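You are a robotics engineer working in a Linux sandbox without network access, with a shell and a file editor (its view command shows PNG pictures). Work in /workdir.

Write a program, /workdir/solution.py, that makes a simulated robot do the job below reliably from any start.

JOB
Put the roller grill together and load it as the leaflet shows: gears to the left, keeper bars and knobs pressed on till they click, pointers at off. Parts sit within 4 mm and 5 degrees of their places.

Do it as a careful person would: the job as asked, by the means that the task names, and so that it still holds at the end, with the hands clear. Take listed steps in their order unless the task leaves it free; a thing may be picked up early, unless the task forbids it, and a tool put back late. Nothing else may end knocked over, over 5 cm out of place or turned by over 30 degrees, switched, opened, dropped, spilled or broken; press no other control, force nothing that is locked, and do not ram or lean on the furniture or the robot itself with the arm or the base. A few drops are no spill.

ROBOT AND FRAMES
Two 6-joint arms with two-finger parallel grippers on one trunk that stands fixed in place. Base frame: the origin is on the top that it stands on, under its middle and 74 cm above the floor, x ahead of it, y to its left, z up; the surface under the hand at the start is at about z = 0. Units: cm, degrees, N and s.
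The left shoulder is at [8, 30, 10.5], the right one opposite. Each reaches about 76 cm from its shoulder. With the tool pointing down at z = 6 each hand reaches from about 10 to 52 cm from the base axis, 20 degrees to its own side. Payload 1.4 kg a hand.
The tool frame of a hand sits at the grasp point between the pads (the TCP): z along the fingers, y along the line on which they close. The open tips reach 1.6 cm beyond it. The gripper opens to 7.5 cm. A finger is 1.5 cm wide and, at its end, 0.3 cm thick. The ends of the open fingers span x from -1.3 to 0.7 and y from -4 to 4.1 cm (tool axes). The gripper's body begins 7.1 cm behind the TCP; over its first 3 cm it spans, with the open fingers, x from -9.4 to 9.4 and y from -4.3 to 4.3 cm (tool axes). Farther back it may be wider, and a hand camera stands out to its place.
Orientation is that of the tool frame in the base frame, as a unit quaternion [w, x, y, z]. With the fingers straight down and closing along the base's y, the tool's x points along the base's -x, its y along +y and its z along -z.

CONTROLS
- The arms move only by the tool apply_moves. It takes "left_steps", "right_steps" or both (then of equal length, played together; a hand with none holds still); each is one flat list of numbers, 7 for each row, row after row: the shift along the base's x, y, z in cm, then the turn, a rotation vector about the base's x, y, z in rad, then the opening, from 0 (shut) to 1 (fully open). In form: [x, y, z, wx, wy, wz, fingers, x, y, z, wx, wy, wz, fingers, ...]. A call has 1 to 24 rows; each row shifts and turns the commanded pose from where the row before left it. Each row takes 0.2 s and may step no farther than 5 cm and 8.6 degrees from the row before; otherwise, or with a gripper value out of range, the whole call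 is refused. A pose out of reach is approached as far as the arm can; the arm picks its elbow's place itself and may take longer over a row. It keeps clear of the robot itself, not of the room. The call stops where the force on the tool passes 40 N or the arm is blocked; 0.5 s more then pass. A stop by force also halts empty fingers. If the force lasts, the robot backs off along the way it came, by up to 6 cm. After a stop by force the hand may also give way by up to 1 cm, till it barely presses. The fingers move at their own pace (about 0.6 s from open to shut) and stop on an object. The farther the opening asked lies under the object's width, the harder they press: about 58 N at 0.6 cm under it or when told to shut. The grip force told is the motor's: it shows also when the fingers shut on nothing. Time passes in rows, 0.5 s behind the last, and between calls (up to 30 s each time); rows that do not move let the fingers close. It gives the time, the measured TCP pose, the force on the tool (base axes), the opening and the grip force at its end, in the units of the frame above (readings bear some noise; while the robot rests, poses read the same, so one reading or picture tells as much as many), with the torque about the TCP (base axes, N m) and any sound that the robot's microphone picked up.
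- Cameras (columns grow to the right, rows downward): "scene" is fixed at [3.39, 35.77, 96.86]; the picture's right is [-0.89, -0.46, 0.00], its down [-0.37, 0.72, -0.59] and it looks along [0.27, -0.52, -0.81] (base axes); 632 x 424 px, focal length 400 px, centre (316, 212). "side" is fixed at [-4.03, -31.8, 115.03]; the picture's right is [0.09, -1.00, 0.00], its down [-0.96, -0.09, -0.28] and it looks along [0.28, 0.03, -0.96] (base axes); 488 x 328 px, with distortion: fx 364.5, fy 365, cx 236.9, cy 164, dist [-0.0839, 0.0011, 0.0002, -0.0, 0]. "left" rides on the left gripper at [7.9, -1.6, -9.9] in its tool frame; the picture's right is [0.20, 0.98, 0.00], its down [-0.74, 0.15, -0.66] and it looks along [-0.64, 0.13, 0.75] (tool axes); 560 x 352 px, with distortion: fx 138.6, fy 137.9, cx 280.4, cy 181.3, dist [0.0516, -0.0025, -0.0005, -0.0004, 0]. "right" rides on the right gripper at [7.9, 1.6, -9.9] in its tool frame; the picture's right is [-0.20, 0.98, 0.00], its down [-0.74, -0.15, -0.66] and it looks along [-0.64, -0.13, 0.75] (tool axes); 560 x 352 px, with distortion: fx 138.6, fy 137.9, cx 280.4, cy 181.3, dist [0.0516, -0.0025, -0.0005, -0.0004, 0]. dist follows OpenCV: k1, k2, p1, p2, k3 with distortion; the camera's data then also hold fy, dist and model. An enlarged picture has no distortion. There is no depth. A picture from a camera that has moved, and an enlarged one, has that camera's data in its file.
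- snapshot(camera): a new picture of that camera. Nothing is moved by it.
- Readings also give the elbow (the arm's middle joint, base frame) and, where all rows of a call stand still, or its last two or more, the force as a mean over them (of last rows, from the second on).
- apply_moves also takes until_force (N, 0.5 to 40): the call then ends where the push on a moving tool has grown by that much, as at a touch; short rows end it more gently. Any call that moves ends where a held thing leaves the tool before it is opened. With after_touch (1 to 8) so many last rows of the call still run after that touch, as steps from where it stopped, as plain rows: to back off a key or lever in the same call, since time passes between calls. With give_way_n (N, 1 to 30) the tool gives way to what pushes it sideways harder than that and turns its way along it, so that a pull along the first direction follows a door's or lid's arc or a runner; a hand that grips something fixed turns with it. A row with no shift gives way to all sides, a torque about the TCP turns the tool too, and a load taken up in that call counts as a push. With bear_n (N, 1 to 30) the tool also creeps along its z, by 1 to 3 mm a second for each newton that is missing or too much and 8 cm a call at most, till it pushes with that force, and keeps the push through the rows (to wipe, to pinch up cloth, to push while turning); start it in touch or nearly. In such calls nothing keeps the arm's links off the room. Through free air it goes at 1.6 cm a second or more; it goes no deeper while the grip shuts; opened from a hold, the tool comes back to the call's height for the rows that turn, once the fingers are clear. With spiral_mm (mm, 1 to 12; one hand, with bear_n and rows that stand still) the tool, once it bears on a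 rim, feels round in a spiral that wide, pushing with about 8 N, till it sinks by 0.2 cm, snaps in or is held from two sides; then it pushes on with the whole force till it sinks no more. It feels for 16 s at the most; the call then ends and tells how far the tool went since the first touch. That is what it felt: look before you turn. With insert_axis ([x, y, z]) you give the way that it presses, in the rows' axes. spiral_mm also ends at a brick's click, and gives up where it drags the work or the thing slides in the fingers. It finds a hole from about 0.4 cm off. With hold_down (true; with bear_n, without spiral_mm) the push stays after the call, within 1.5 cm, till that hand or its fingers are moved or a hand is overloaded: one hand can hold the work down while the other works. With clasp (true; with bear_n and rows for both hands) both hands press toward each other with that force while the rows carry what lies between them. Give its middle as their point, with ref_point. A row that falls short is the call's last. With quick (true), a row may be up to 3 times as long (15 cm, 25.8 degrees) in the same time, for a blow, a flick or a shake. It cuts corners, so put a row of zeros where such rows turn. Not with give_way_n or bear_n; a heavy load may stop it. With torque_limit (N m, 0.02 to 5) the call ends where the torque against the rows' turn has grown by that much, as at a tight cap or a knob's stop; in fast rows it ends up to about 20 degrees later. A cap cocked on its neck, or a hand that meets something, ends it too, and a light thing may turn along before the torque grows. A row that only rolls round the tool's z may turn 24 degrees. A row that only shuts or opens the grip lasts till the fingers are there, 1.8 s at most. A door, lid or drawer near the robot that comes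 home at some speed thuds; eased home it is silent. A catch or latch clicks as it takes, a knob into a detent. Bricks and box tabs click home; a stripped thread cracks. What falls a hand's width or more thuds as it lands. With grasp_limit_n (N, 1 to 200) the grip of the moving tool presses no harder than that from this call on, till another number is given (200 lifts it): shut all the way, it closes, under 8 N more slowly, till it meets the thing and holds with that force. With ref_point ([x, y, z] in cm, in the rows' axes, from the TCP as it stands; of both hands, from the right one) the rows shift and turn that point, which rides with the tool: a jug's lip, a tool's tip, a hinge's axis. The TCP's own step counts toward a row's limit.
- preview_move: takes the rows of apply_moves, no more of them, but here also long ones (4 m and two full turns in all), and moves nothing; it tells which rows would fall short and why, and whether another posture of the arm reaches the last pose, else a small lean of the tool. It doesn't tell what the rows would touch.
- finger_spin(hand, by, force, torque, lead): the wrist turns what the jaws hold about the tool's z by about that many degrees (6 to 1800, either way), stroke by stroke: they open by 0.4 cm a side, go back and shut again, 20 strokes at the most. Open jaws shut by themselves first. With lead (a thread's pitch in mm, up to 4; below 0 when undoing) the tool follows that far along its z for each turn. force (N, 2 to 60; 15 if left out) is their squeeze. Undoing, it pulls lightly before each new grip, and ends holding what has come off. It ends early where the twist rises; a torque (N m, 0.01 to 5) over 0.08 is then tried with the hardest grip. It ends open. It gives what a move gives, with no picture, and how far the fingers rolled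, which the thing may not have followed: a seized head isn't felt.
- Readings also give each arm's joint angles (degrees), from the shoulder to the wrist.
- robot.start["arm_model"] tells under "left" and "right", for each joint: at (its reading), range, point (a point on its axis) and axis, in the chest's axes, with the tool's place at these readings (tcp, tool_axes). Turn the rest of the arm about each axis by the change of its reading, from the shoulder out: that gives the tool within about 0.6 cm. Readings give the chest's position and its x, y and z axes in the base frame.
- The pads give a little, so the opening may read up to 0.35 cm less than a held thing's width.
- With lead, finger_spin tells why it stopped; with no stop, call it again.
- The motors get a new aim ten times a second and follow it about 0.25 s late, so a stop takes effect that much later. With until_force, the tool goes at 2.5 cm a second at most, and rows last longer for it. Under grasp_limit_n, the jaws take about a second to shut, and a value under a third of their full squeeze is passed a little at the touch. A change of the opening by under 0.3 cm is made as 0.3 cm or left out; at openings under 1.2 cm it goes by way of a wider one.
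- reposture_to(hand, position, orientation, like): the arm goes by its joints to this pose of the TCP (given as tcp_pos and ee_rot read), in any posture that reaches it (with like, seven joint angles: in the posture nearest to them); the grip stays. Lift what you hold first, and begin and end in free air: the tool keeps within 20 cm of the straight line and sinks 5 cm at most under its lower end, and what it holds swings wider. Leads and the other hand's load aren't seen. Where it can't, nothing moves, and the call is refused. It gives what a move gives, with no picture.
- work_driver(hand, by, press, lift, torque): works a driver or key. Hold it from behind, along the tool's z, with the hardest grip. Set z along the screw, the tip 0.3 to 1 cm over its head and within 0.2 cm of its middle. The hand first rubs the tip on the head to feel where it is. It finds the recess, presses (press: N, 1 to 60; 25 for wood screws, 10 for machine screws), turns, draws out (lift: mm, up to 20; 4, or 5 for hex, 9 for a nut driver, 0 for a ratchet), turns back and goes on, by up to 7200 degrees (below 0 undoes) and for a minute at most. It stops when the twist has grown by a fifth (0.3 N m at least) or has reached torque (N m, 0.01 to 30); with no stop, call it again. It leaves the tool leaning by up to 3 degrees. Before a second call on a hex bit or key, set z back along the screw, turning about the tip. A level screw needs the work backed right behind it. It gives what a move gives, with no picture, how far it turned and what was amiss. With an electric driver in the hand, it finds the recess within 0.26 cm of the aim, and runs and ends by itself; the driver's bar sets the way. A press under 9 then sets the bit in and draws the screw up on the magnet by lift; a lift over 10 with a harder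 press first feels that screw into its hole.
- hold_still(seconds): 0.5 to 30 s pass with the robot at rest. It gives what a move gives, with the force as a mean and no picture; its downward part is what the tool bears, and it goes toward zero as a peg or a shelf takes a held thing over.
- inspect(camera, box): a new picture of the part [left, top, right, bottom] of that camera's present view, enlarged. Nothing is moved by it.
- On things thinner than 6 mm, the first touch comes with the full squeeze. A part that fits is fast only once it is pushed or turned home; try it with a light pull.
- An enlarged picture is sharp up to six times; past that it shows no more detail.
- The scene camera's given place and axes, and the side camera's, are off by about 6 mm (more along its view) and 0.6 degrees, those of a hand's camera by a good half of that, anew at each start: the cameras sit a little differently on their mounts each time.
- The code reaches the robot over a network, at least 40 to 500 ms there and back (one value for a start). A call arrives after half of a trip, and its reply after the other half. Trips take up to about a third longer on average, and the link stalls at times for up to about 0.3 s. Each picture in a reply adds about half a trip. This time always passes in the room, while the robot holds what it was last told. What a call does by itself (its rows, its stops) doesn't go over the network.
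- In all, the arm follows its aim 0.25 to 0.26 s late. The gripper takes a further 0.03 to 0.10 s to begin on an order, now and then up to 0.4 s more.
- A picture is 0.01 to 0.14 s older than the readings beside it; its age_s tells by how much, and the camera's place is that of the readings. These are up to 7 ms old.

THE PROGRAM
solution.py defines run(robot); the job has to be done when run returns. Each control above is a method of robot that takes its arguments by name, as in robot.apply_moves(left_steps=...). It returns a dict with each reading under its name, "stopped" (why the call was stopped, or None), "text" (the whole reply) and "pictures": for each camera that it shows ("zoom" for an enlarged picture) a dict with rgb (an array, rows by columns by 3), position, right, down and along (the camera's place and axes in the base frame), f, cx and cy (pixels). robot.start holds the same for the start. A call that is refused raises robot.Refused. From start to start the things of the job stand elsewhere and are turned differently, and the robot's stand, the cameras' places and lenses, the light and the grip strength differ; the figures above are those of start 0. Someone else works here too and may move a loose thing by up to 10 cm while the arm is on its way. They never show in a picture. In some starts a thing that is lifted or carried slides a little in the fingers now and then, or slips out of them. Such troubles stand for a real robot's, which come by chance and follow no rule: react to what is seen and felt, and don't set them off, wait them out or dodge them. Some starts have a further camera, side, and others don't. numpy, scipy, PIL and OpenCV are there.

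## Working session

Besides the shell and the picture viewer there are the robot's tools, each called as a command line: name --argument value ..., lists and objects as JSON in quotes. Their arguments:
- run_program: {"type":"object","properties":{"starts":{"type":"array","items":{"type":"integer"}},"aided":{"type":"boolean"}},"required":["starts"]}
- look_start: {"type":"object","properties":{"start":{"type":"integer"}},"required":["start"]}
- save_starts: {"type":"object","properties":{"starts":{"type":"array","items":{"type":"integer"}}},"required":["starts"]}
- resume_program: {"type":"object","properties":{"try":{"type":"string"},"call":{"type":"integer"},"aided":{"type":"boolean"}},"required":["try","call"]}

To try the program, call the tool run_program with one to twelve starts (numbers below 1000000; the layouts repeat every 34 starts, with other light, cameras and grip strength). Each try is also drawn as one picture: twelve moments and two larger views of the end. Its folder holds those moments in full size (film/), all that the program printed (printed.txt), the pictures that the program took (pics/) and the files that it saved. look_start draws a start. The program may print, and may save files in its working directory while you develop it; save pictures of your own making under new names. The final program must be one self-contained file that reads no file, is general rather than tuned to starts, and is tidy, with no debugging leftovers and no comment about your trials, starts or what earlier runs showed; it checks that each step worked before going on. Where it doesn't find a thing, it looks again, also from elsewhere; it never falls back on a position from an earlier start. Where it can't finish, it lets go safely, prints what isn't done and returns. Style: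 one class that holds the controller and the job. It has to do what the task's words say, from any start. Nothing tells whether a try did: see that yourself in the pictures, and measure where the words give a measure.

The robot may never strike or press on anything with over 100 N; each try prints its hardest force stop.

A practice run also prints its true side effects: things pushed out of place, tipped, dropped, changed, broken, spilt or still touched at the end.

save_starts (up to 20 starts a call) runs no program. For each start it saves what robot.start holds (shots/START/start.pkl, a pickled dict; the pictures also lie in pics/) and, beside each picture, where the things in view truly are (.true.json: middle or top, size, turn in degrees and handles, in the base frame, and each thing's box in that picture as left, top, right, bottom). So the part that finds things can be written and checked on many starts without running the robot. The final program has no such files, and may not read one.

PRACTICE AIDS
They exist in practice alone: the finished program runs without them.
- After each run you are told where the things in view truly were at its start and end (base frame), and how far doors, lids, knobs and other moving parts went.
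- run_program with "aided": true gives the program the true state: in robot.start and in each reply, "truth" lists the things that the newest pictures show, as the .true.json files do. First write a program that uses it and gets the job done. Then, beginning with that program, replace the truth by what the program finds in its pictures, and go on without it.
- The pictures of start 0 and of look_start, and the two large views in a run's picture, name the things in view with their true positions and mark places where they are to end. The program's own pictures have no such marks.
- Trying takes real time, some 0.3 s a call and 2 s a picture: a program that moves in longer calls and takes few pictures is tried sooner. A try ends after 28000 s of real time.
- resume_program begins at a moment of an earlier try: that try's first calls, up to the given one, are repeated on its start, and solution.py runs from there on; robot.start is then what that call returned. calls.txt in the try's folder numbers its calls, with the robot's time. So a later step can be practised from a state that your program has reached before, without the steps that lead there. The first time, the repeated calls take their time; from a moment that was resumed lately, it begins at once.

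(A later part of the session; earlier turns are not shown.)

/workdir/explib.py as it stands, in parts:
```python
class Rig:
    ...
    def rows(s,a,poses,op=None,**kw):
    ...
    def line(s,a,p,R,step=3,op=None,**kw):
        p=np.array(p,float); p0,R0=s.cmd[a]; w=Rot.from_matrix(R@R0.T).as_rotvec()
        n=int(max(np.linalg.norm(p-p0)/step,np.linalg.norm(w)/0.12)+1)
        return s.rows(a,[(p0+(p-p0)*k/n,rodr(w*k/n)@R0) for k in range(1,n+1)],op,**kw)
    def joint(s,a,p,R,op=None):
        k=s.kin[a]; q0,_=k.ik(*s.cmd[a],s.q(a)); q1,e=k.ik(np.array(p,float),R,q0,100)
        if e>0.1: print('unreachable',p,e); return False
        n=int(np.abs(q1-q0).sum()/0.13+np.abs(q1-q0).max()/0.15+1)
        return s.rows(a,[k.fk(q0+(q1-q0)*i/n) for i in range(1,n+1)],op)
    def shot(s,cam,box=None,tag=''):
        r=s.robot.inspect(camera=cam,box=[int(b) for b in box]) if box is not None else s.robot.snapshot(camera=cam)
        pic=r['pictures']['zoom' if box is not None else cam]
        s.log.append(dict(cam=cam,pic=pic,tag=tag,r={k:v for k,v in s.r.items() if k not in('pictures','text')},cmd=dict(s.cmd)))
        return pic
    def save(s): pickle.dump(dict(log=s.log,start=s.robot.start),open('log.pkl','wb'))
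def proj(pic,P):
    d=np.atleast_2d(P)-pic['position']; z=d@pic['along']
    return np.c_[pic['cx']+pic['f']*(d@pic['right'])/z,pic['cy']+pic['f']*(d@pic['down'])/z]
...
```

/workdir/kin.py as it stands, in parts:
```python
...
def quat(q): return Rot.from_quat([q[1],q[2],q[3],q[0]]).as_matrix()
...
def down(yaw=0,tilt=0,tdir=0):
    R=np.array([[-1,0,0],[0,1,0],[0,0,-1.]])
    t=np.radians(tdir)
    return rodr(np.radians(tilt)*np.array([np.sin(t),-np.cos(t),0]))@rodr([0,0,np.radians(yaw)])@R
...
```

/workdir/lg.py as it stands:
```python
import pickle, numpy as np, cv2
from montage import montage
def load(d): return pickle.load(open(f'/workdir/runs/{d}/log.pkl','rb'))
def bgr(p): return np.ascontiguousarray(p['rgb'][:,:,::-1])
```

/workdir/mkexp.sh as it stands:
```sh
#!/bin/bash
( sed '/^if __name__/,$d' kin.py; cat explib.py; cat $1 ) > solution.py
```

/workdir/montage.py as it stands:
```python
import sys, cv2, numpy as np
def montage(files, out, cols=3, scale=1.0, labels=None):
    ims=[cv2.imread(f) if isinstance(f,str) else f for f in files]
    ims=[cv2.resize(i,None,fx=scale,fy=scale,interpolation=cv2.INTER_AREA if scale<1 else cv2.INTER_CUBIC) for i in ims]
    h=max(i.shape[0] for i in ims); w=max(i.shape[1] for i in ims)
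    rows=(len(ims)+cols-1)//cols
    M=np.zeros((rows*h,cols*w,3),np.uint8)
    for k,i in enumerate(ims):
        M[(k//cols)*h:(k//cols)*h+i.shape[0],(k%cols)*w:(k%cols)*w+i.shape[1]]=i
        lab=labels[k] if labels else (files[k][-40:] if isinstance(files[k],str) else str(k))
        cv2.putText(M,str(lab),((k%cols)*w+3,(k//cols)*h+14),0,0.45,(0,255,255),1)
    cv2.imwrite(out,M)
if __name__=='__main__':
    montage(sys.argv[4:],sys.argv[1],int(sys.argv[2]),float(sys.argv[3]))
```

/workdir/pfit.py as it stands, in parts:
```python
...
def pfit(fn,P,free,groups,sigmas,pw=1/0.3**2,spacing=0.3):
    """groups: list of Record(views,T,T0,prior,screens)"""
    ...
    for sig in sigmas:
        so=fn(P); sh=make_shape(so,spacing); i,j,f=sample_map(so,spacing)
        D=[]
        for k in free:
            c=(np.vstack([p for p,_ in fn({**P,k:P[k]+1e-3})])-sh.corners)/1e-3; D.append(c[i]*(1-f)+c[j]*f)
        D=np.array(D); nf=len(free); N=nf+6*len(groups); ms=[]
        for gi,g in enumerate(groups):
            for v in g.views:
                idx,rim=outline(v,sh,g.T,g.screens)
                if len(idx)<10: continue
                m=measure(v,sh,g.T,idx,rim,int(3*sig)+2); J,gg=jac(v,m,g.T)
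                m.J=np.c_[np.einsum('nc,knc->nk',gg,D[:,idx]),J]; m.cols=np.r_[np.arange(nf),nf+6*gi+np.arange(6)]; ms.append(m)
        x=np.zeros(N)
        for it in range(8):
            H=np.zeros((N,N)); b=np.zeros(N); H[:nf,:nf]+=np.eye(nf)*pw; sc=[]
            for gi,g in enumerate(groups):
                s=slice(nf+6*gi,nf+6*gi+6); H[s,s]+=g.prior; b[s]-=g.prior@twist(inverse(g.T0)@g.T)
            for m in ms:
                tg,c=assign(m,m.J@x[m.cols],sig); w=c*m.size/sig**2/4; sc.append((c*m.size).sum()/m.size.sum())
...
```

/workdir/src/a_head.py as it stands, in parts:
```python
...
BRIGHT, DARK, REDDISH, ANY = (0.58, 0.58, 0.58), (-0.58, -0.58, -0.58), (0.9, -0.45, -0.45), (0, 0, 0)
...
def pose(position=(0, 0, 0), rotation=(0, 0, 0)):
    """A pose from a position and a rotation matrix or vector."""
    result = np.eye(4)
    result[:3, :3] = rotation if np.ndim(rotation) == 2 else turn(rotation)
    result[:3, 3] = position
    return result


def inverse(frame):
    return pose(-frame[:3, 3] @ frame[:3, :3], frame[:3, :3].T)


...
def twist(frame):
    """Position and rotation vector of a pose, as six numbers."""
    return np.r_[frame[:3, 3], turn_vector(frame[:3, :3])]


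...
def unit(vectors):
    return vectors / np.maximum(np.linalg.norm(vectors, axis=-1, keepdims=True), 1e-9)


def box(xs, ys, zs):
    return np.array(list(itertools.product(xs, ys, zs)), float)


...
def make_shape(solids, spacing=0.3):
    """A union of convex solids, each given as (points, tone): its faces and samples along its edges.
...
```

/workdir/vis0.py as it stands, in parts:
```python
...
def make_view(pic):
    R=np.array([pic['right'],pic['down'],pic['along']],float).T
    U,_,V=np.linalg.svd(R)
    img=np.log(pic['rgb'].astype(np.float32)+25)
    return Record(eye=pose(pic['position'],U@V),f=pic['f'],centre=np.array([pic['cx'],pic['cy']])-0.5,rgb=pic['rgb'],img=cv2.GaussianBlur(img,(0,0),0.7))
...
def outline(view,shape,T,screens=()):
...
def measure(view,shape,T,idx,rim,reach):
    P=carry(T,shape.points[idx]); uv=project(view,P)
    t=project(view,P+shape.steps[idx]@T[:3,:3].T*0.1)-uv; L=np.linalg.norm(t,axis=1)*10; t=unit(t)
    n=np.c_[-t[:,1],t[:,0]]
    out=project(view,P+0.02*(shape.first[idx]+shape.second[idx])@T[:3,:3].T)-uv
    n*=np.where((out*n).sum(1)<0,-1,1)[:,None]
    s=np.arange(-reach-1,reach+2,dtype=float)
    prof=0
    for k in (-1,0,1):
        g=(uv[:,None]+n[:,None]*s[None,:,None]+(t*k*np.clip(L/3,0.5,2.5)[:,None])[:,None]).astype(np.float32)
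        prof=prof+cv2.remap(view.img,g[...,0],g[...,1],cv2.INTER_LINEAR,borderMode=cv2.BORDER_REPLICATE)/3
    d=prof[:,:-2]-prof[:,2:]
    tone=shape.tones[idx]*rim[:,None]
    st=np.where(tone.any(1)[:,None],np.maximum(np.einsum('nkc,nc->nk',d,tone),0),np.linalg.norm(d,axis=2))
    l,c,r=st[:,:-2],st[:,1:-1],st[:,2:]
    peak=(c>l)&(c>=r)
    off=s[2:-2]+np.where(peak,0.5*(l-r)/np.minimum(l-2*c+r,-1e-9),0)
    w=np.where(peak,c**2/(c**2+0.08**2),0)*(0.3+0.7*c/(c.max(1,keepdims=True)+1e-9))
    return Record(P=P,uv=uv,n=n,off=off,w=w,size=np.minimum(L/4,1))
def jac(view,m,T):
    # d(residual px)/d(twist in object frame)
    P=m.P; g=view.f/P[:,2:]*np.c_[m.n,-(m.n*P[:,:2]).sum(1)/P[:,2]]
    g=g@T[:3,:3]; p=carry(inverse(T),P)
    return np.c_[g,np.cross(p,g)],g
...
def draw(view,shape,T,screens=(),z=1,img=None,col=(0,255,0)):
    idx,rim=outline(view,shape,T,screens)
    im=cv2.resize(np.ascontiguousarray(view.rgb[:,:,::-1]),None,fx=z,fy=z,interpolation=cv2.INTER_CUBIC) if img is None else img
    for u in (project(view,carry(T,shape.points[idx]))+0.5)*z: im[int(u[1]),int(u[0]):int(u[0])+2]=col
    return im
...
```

View /workdir/m.png

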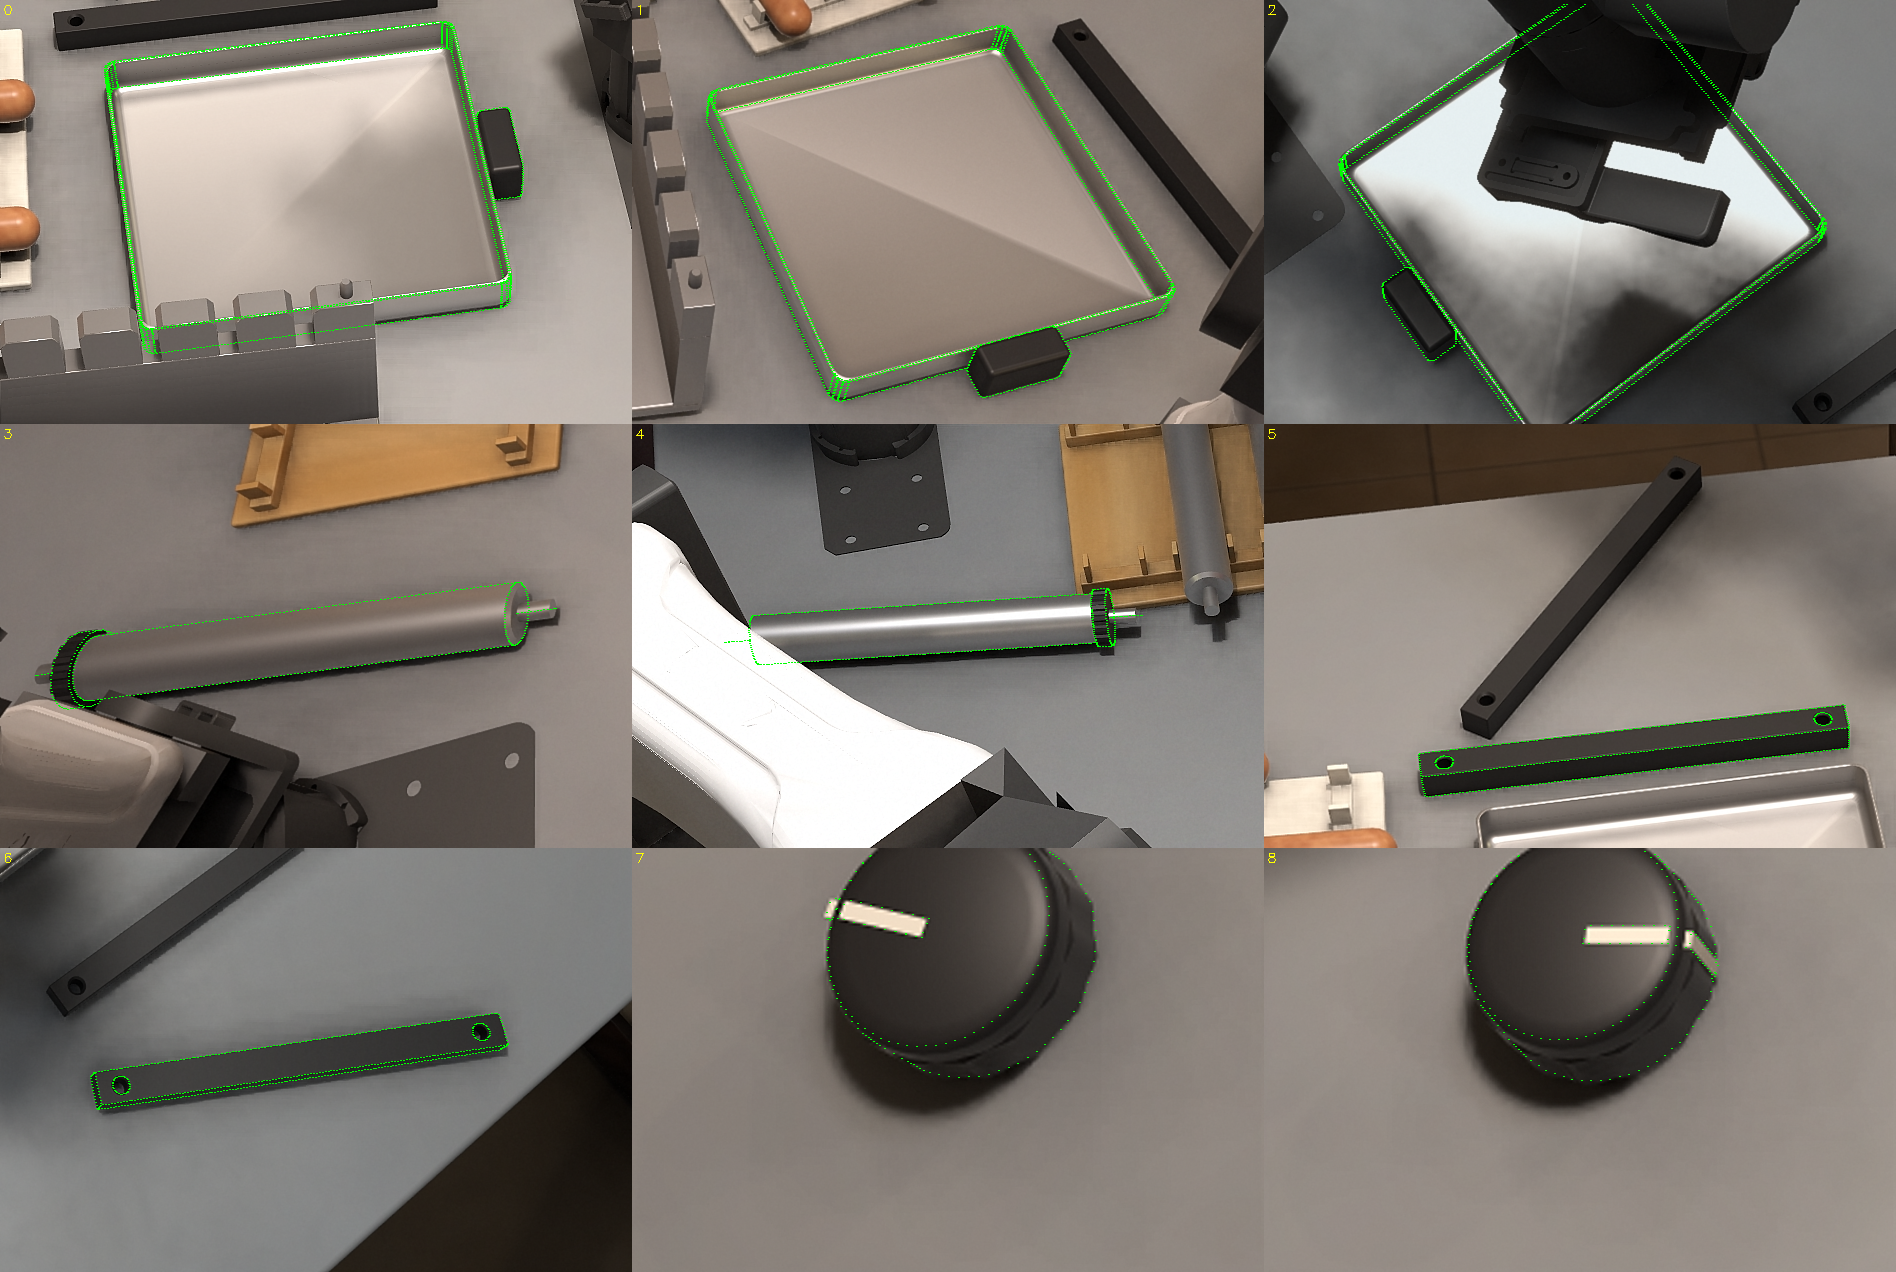

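```bash
cd /workdir
cat > e3.py <<'EOF'
def run(robot):
    g=Rig(robot)
    S=robot.start['pictures']['scene']
    def zs(P,rad,tag,cam='scene'):
        S=robot.start['pictures'][cam]
        u,v=proj(S,np.array(P,float))[0]; h=rad*S['f']/np.linalg.norm(S['position']-P)
        g.shot(cam,[u-h*1.49,v-h,u+h*1.49,v+h],tag)
    g.line('left',[36,29,20],down(0,25)); g.line('right',[36,-29,20],down(0,25))
    g.shot('scene',[262,132,322,186],'leaf')
    g.joint('right',[42,-16,20],down(10,30,10)); g.shot('right',[0,0,560,352],'leaf')
    g.joint('right',[42,-18,14],down(10,15,10)); g.shot('right',[0,0,560,352],'leaf'); g.shot('right',[200,60,440,220],'leaf')
    g.joint('right',[36,-29,20],down(0,25))
    for yaw,tilt,td,op in ((-60,0,0,1),(-60,30,-60,0.3),(-150,20,-60,1),(30,20,-60,1),(30,20,-60,0.3),(-60,70,-60,1),(-105,40,-60,1),(-15,40,-60,0.3),(-150,70,-60,1)):
        g.joint('left',[17,8,15],down(yaw,tilt,td),op); g.rows('left',[g.cmd['left']]*3)
        p,R=g.pose('left')
        zs(p+R@[-1,0,-5],9,'grip'); zs(p+R@[-1,0,-5],9,'grip','side'); g.shot('left',[150,100,410,300],'own')
    g.save()
EOF
./mkexp.sh e3.py
```

```text
(no output)
```

run_program --starts '[9]'

```text
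start 9: the program ran to its end; ended at 86 s after 55 calls; force stops 0; side effects: none; picture: runs/007_start9/film.png
truly, at the start (base frame, cm): roller grill middle [34.6, -3.8, 5.6], turned -98.0 degrees; drip pan middle [29.7, -32.3, 1.2], turned -89.0 degrees; steel roller middle [15.0, 29.6, 1.4], turned -98.0 degrees; steel roller middle [28.2, 25.9, 2.7], turned -94.0 degrees; steel roller middle [33.0, 25.5, 2.7], turned -94.0 degrees; steel roller middle [37.8, 25.2, 2.7], turned -94.0 degrees; steel roller middle [42.5, 24.8, 2.7], turned -94.0 degrees; bratwurst middle [49.4, -28.7, 2.1], turned 9.0 degrees; bratwurst middle [50.6, -55.3, 1.1], turned 165.0 degrees; bratwurst middle [50.7, -37.4, 2.1], turned 9.0 degrees; bratwurst middle [54.9, -48.4, 1.1], turned -153.0 degrees; keeper bar middle [29.5, -46.2, 0.7], turned -84.0 degrees; dial knob middle [54.1, 31.8, 1.0], turned -117.0 degrees; keeper bar middle [8.5, -52.6, 0.7], turned 54.0 degrees; dial knob middle [60.7, 38.3, 1.0], turned -22.0 degrees; roller rest middle [33.0, 25.5, 1.4], turned -94.0 degrees
truly, at the end (base frame, cm): roller grill middle [34.6, -3.8, 5.6], turned -98.0 degrees; drip pan middle [29.7, -32.3, 1.2], turned -89.0 degrees; steel roller middle [15.0, 29.6, 1.4], turned -98.0 degrees; steel roller middle [28.2, 25.9, 2.7], turned -94.0 degrees; steel roller middle [33.0, 25.5, 2.7], turned -94.0 degrees; steel roller middle [37.8, 25.2, 2.7], turned -94.0 degrees; steel roller middle [42.5, 24.8, 2.7], turned -94.0 degrees; bratwurst middle [49.4, -28.7, 2.1], turned 9.0 degrees; bratwurst middle [50.6, -55.3, 1.1], turned 165.0 degrees; bratwurst middle [50.7, -37.4, 2.1], turned 9.0 degrees; bratwurst middle [54.9, -48.4, 1.1], turned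 -153.0 degrees; keeper bar middle [29.5, -46.2, 0.7], turned -84.0 degrees; dial knob middle [54.1, 31.8, 1.0], turned -117.0 degrees; keeper bar middle [8.5, -52.6, 0.7], turned 54.0 degrees; dial knob middle [60.7, 38.3, 1.0], turned -22.0 degrees; sausage board middle [50.4, -35.2, 1.1], turned 9.0 degrees
unreachable [17, 8, 15] 54.23090984289111
unreachable [17, 8, 15] 54.2309098560118
```

```bash
cd /workdir; python3 - <<'EOF'
from lg import *
L=load('007_start9')['log']
g=[bgr(l['pic']) for l in L if l['tag']=='grip' and l['cam']=='scene']
gam=lambda i:(255*(i/255.)**0.6).astype(np.uint8)
montage([gam(i) for i in g]+[gam(bgr(L[6]['pic'])),gam(bgr(L[9]['pic'])),bgr(L[3]['pic'])],'m.png',4,0.75)
EOF
```

```text
(no output)
```

View /workdir/m.png

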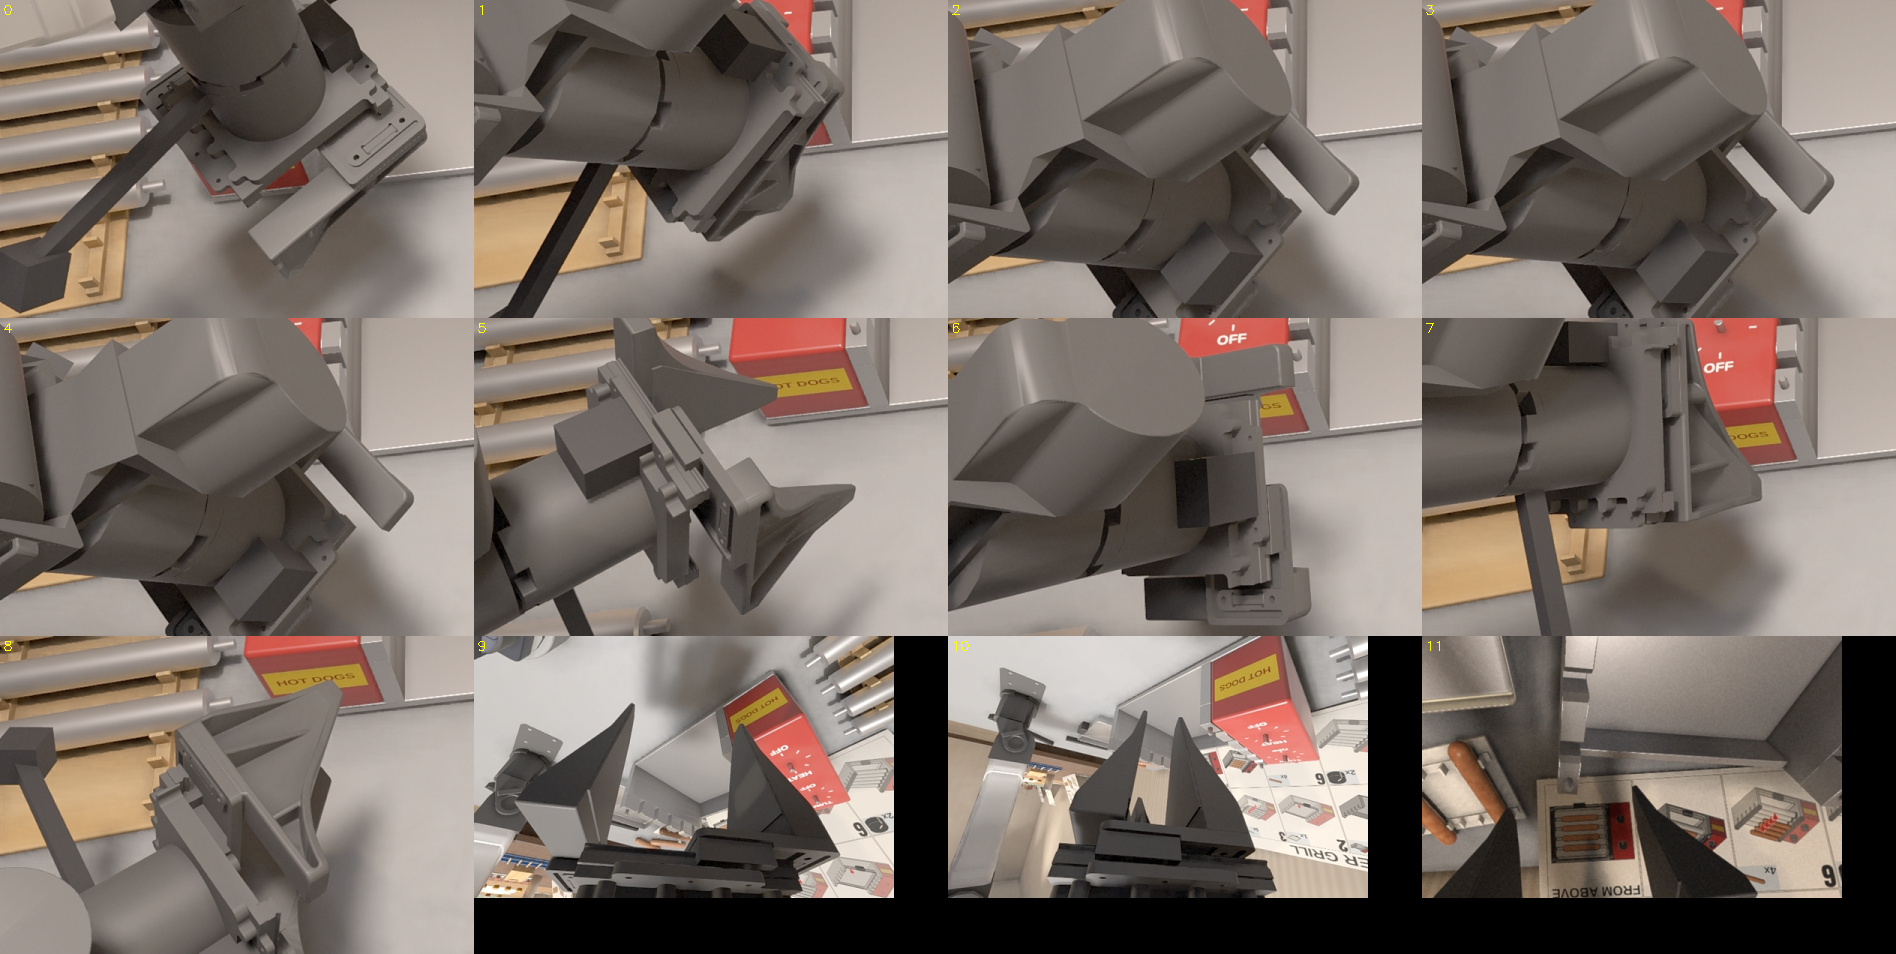

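```bash
cd /workdir; python3 - <<'EOF'
import re
s=open('vis0.py').read()
s=s.replace("img=np.log(pic['rgb'].astype(np.float32)+25)","img=pic['rgb'].astype(np.float32)+25")
s=s.replace("d=prof[:,:-2]-prof[:,2:]","d=(prof[:,:-2]-prof[:,2:])/ndimage.uniform_filter1d(prof.mean(2),7,axis=1)[:,1:-1,None]")
open('vis0.py','w').write(s)
s=open('pfit.py').read()
s=s.replace("idx,rim=outline(v,sh,g.T,g.screens)","Te=g.T@getattr(v,'post',np.eye(4)); idx,rim=outline(v,sh,Te,g.screens)")
s=s.replace("m=measure(v,sh,g.T,idx,rim,int(3*sig)+2); J,gg=jac(v,m,g.T)","m=measure(v,sh,Te,idx,rim,int(3*sig)+2); J,_=jac(v,m,g.T); _,gg=jac(v,m,Te)")
open('pfit.py','w').write(s)
EOF
cat > t3.py <<'EOF'
from pfit import *; from lg import *; from kin import quat
import copy
def finger(p):
    p=Record(**p)
    A=box((p.a0,p.b0),(0,p.t0),(p.z0,)); B=box((p.a1,p.b1),(0,p.t1),(-1,)); C=np.vstack([box((p.a2,p.b2),(0,),(-5.2,)),box((p.a2,p.b3),(p.t2,),(-5.2,))])
    return [(np.vstack([A,B]),DARK),(np.vstack([B,C]),DARK)]
FP=dict(a0=-0.9,b0=0.4,t0=0.25,z0=1.6,a1=-2.6,b1=0.5,t1=0.8,a2=-8,b2=0.6,b3=0.6,t2=2.5)
def posts(l,a):
    w=l['r'][a+'_width']; out=[]
    for s in (1,-1):
        v=make_view(l['pic']); v.post=np.diag([1,s,1,1.])@pose([0,w/2,0]); out.append(v)
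    return out
def tool(l,a): return pose(l['r'][a+'_tcp_pos'],quat(l['r'][a+'_ee_rot']))
groups=[]
for s in (1,3,5,6,7,9):
    L=load(f'006_start{s}')['log']
    for a in('left','right'):
        ls=[l for l in L if l['cam']==a][::4]; vs=sum([posts(l,a) for l in ls],[])
        T0=inverse(vs[0].eye)@tool(ls[0],a); groups.append(Record(views=vs,T=T0.copy(),T0=T0,prior=np.diag([10,10,10,3e4,3e4,3e4]),screens=()))
L=load('007_start9')['log']
ls=[l for l in L if l['tag']=='own']; vs=sum([posts(l,'left') for l in ls],[]); groups[-2].views+=vs
n=len(groups)
for k,l in enumerate([l for l in L if l['tag']=='grip']):
    if k//2 in(5,7,8):
        vs=posts(l,'left'); T0=inverse(vs[0].eye)@tool(l,'left'); groups.append(Record(views=vs,T=T0.copy(),T0=T0,prior=np.diag([1,1,1,300,300,300]),screens=()))
P=pfit(finger,FP,[k for k in FP if k!='z0'],groups[:n],(6,5,4,3,3,2,2,1.5,1.2),spacing=0.15)
for g in groups[:n]: print(twist(inverse(g.T0)@g.T).round(3))
P2=pfit(finger,P,['a1','a2'],groups[n:],(20,15,12,8,6,5,4,3,3,2),spacing=0.15)
sh=make_shape(finger(P2),0.15)
def d2(g,i):
    im=draw(g.views[i],sh,g.T@g.views[i].post); return draw(g.views[i],sh,g.T@g.views[i+1].post,img=im)
montage([d2(groups[n-2],10),d2(groups[n-2],12),d2(groups[3],2)]+[d2(groups[n+k],0) for k in(0,2,4)],'m.png',3,1)
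l=L[0]; cv2.imwrite('m2.png',cv2.resize(bgr(l['pic']),None,fx=2,fy=2,interpolation=cv2.INTER_CUBIC))
EOF
python3 t3.py
```

```text
6 0.816 | 5 0.798 | 4 0.761 | 3 0.75 | 3 0.756 | 2 0.696 | 2 0.701 | 1.5 0.656 | 1.2 0.617 | 
{'a0': 0.899, 'b0': 1.018, 't0': -0.345, 'a1': -0.743, 'b1': 1.527, 't1': -0.48, 'a2': -5.925, 'b2': 1.261, 'b3': 0.492, 't2': 2.649}
sd max {'a0': 0.095, 'b0': 0.073, 't0': 0.011, 'a1': 0.078, 'b1': 0.071, 'a2': 0.074, 'b2': 0.072, 'b3': 0.072}
[-0.175 -0.432 -0.467  0.002 -0.008 -0.003]
[ 0.113  0.045 -0.373 -0.003 -0.012  0.007]
[ 0.053 -0.202 -0.77   0.01  -0.003 -0.003]
[ 0.391  0.605 -0.891 -0.019 -0.008 -0.003]
[-0.287  0.231 -0.529 -0.001 -0.016 -0.008]
[-0.416  0.165 -0.331 -0.    -0.01   0.002]
[-0.119 -0.249 -0.752  0.017 -0.007 -0.001]
[ 0.108  0.232 -0.924 -0.01  -0.009  0.002]
[ 0.072 -0.694 -0.764  0.005 -0.001 -0.009]
[ 0.349  0.146 -1.083 -0.009 -0.017  0.008]
[ 0.434 -0.159 -0.918  0.009 -0.009 -0.002]
[-0.138  0.162 -0.156 -0.012 -0.005  0.005]
20 0.891 | 15 0.864 | 12 0.842 | 8 0.793 | 6 0.752 | 5 0.724 | 4 0.685 | 3 0.629 | 3 0.628 | 2 0.544 | 
{'a1': -2.652, 'a2': -8.107}
sd max {'a1': 0.046, 'a2': 0.056}
```

View /workdir/m.png

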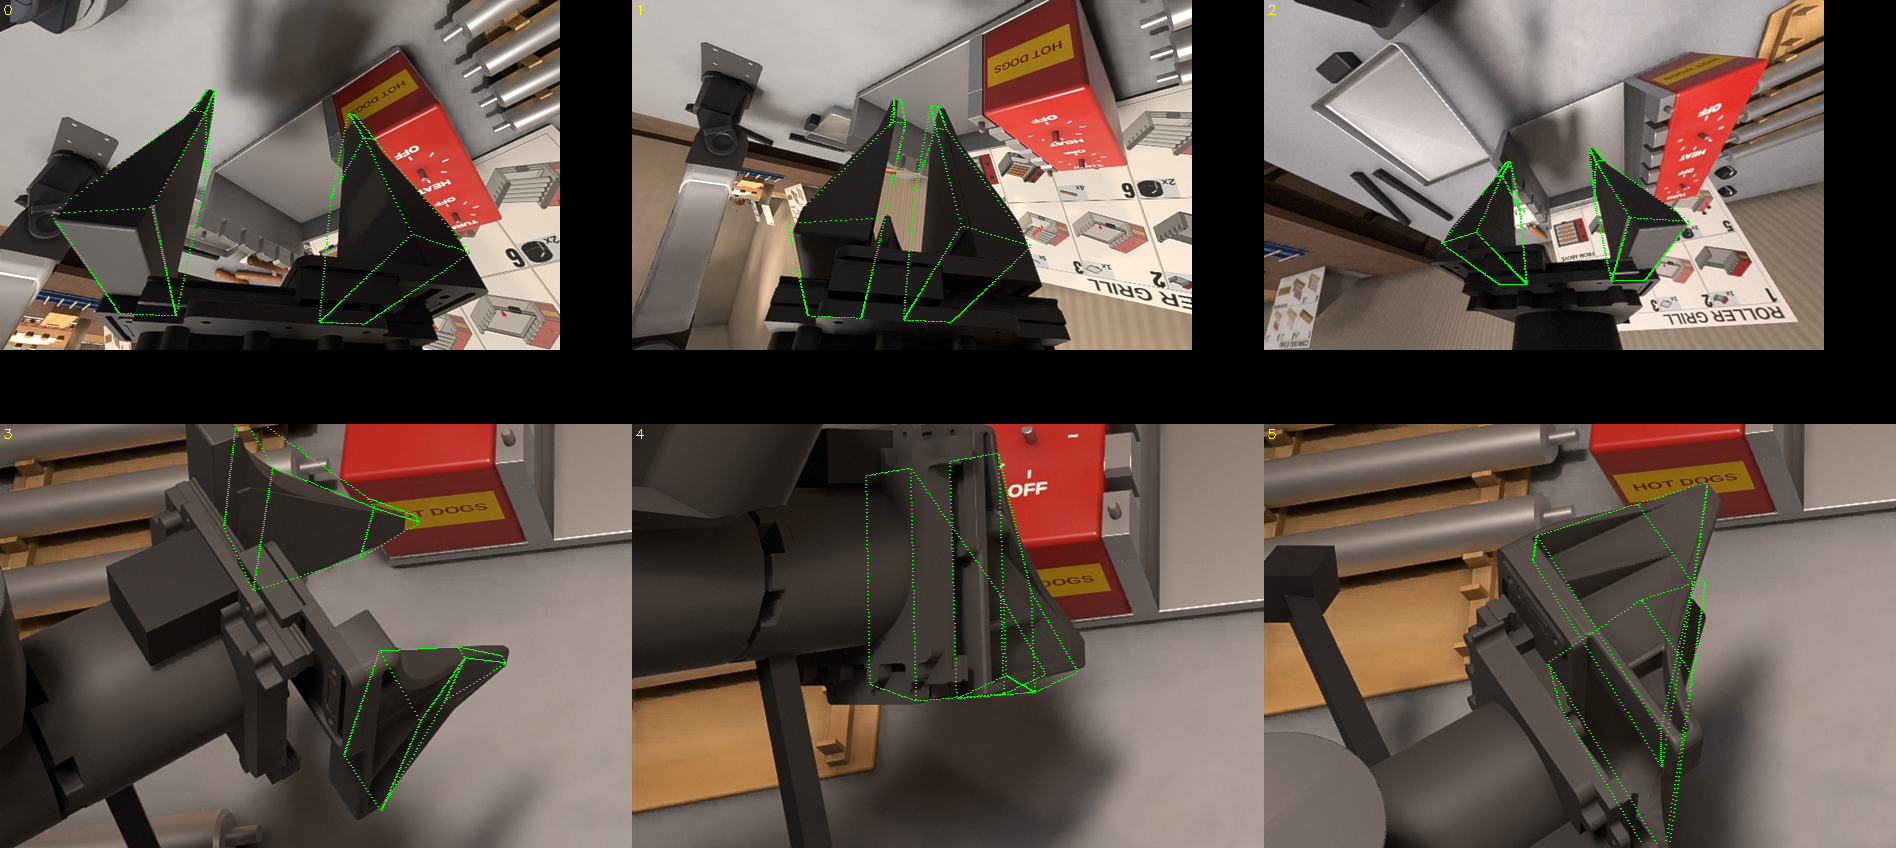

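View /workdir/m2.png

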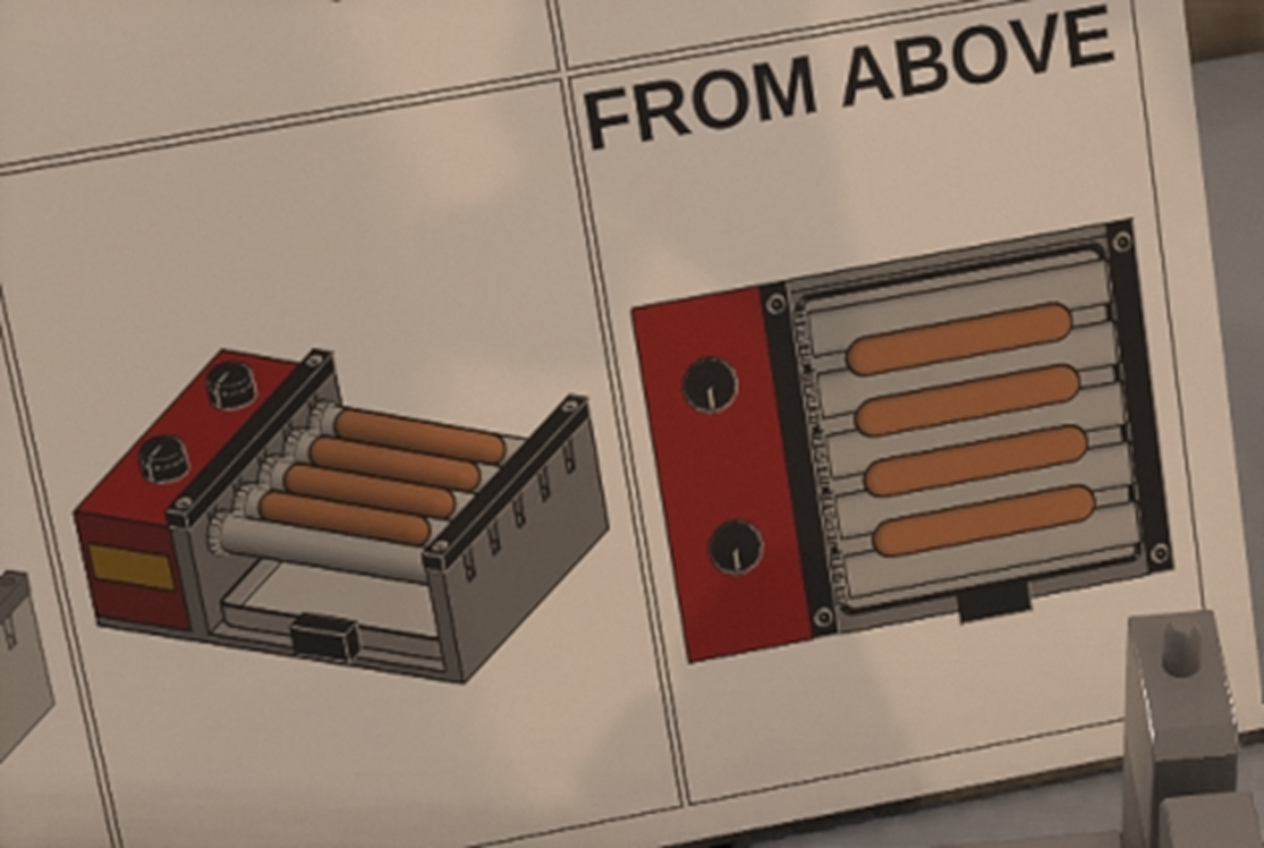

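```bash
cd /workdir; python3 - <<'EOF'
import cv2,numpy as np
from lg import *
H=cv2.getPerspectiveTransform(np.float32([(632,308),(1132,218),(1174,568),(689,663)]),np.float32([(-14.8,10.5),(14.9,10.5),(14.9,-10.5),(-14.8,-10.5)]))
print(cv2.perspectiveTransform(np.float32([[(963,623),(1032,610),(959,593),(1028,580),(846,358),(1073,319),(873,540),(1095,501),(710,384),(736,546),(1160,552),(777,303),(950,270)]]),H).round(2))
from vis0 import *; from kin import quat
L=load('007_start9')['log']
ls=[l for l in L if l['tag']=='own']
print([l['r']['left_width'] for l in ls], ls[0]['pic']['f'],ls[0]['pic']['cx'],ls[0]['pic']['cy'])
gam=lambda i:(255*(i/255.)**0.6).astype(np.uint8)
ims=[]
for k in (0,1):
    im=cv2.resize(gam(bgr(ls[k]['pic']))[70:330,40:500],None,fx=2,fy=2,interpolation=cv2.INTER_CUBIC)
    for x in range(50,500,50): cv2.line(im,((x-40)*2,0),((x-40)*2,8),(0,255,255)); cv2.putText(im,str(x),((x-40)*2,20),0,0.4,(0,255,255))
    for y in range(100,330,50): cv2.line(im,(0,(y-70)*2),(8,(y-70)*2),(0,255,255)); cv2.putText(im,str(y),(10,(y-70)*2),0,0.4,(0,255,255))
    ims.append(im)
montage(ims,'m.png',2,1,['',''])
EOF
```

```text
[[[  1.71 -11.32]
  [  5.96 -11.35]
  [  1.72  -9.48]
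  [  5.96  -9.51]
  [ -2.98   5.48]
  [ 10.66   5.32]
  [ -2.94  -5.36]
  [ 10.6   -5.58]
  [-11.05   5.42]
  [-11.    -4.18]
  [ 14.16  -9.37]
  [ -6.5    9.31]
  [  3.79   9.41]]]
[7.5, 2.22, 7.46, 7.46, 7.46, 7.46, 7.46, 2.24, 7.5] 247.9 280.3 143.4
```

View /workdir/m.png

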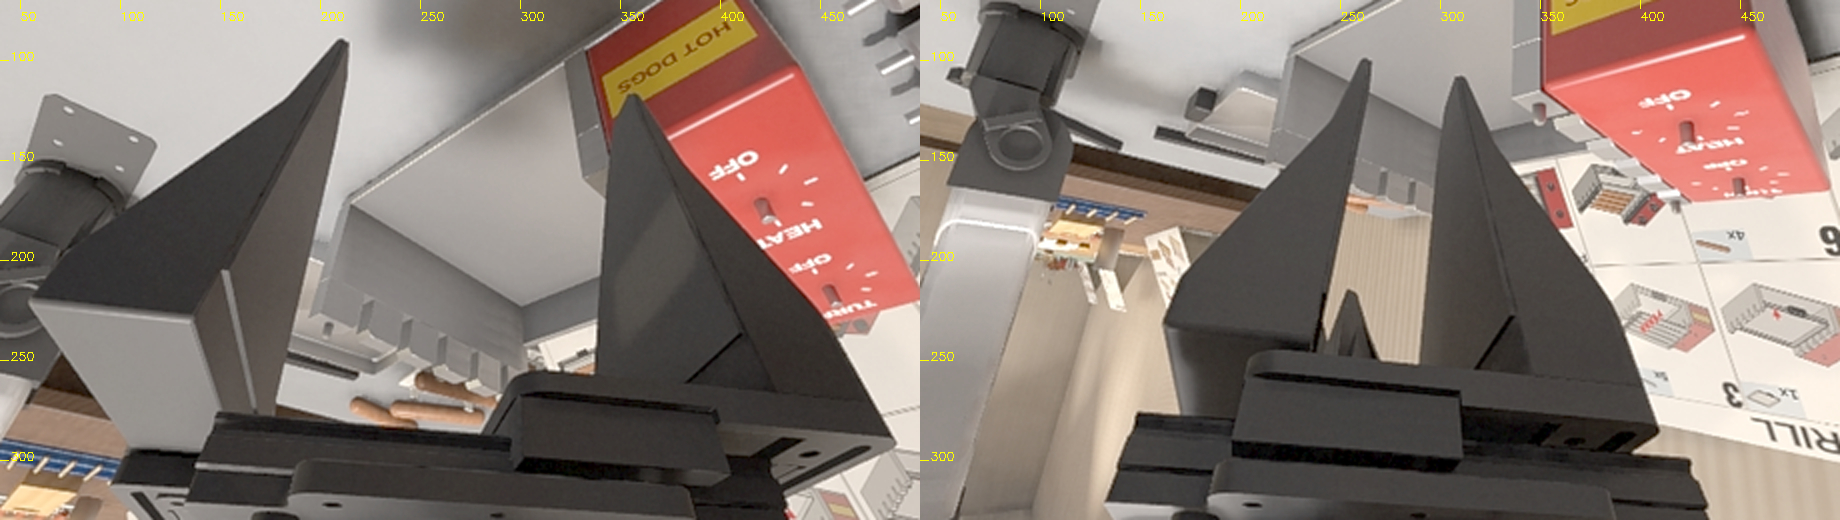

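```bash
cd /workdir; cat > t4.py <<'EOF'
from vis0 import *; from lg import *; from kin import quat
L=load('007_start9')['log']
ls=[l for l in L if l['tag']=='own']
def tool(l,a): return pose(l['r'][a+'_tcp_pos'],quat(l['r'][a+'_ee_rot']))
v=make_view(ls[0]['pic']); M=inverse(tool(ls[0],'left'))@v.eye
print(M.round(3))
for n,s,a,b in [('tip',-1,(211.5,90.5),(263.5,99.5)),('kink',-1,(180,121.5),(244,135.5)),('k2',-1,(73,197.5),(171,207.5)),('obase',-1,(55.5,219.5),(163,231)),('ibase',-1,(136.5,229.5),(237.5,238.5)),('pad',-1,(153,205),(242,216.5)),('tip',1,(356,117.5),(309.5,108.5)),('pad',1,(410.5,236.5),(336,228)),('padfar',1,(338,250),(291,243))]:
    A=[];B=[]
    for uv,w in((a,7.5),(b,2.22)):
        d=unit(M[:3,:3]@np.r_[(np.array(uv)-v.centre)/v.f,1]); o=M[:3,3]-[0,s*w/2,0]; P=np.eye(3)-np.outer(d,d); A.append(P); B.append(P@o)
    x=np.linalg.lstsq(np.vstack(A),np.hstack(B),rcond=None); print(n,x[0].round(2),x[1].round(4))
EOF
python3 t4.py
```

```text
[[ 0.204 -0.738 -0.643  7.886]
 [ 0.979  0.154  0.134 -1.685]
 [-0.    -0.657  0.754 -9.937]
 [ 0.     0.     0.     1.   ]]
tip [ 1.13 -0.03  1.18] [0.0001]
kink [ 1.16 -0.7  -1.81] [0.0123]
k2 [ 1.11 -2.44 -5.69] [0.0005]
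obase [ 1.19 -2.4  -6.45] [0.0001]
ibase [ 1.27 -0.4  -6.51] [0.0005]
pad [ 1.04 -0.34 -5.63] [0.0007]
tip [1.08 0.23 1.17] [0.0007]
pad [ 1.1   0.47 -5.72] [0.]
padfar [-4.41  0.36 -3.55] [0.0061]
```

```bash
cd /workdir; python3 - <<'EOF'
s=open('t3.py').read()
a=s.index('def finger(p)'); b=s.index('def posts')
s=s[:a]+'''def finger(p):
    p=Record(**p)
    A=box((p.a0,p.b),(p.i0,p.t0),(p.z0,)); B=box((p.a1,p.b),(p.i1,p.t1),(p.z1,)); C=box((p.a2,p.b),(p.i2,p.t2),(p.z2,))
    return [(np.vstack([A,B]),DARK),(np.vstack([B,C]),DARK)]
FP=dict(a0=-0.8,b=0.7,i0=0.0,t0=0.27,z0=1.6,a1=-2.6,i1=0.15,t1=0.7,z1=-1.3,a2=-6.5,i2=0.4,t2=2.55,z2=-5.2)
'''+s[b:]
s=s.replace("[k for k in FP if k!='z0'],groups[:n],(6,5,4,3,3,2,2,1.5,1.2),spacing=0.15)","['i0','t0','a1','i1','t1','z1','a2','t2','i2'],groups[:n],(3,3,2,2,1.5,1.5,1.2,1,1),spacing=0.15,pw=3000)")
s=s.replace("for g in groups[:n]: print(twist(inverse(g.T0)@g.T).round(3))","E=np.array([twist(inverse(g.T0)@g.T) for g in groups[:n]]); print(E.mean(0).round(3),E.std(0).round(3))")
s=s.replace("P2=pfit(finger,P,['a1','a2'],groups[n:],(20,15,12,8,6,5,4,3,3,2),spacing=0.15)","P2=P")
s=s.replace("+[d2(groups[n+k],0) for k in(0,2,4)]","")
open('t3.py','w').write(s)
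EOF
python3 t3.py
```

```text
3 0.723 | 3 0.736 | 2 0.682 | 2 0.685 | 1.5 0.645 | 1.5 0.647 | 1.2 0.613 | 1 0.582 | 1 0.582 | 
{'i0': 0.029, 't0': 0.279, 'a1': -2.358, 'i1': 0.041, 't1': 0.539, 'z1': -0.426, 'a2': -6.519, 't2': 2.461, 'i2': 0.364}
sd max {'t0': 0.012, 'a1': 0.015, 'z1': 0.011, 'a2': 0.015}
[-0.031 -0.003 -0.213 -0.002  0.003  0.   ] [0.278 0.253 0.292 0.005 0.005 0.003]
```

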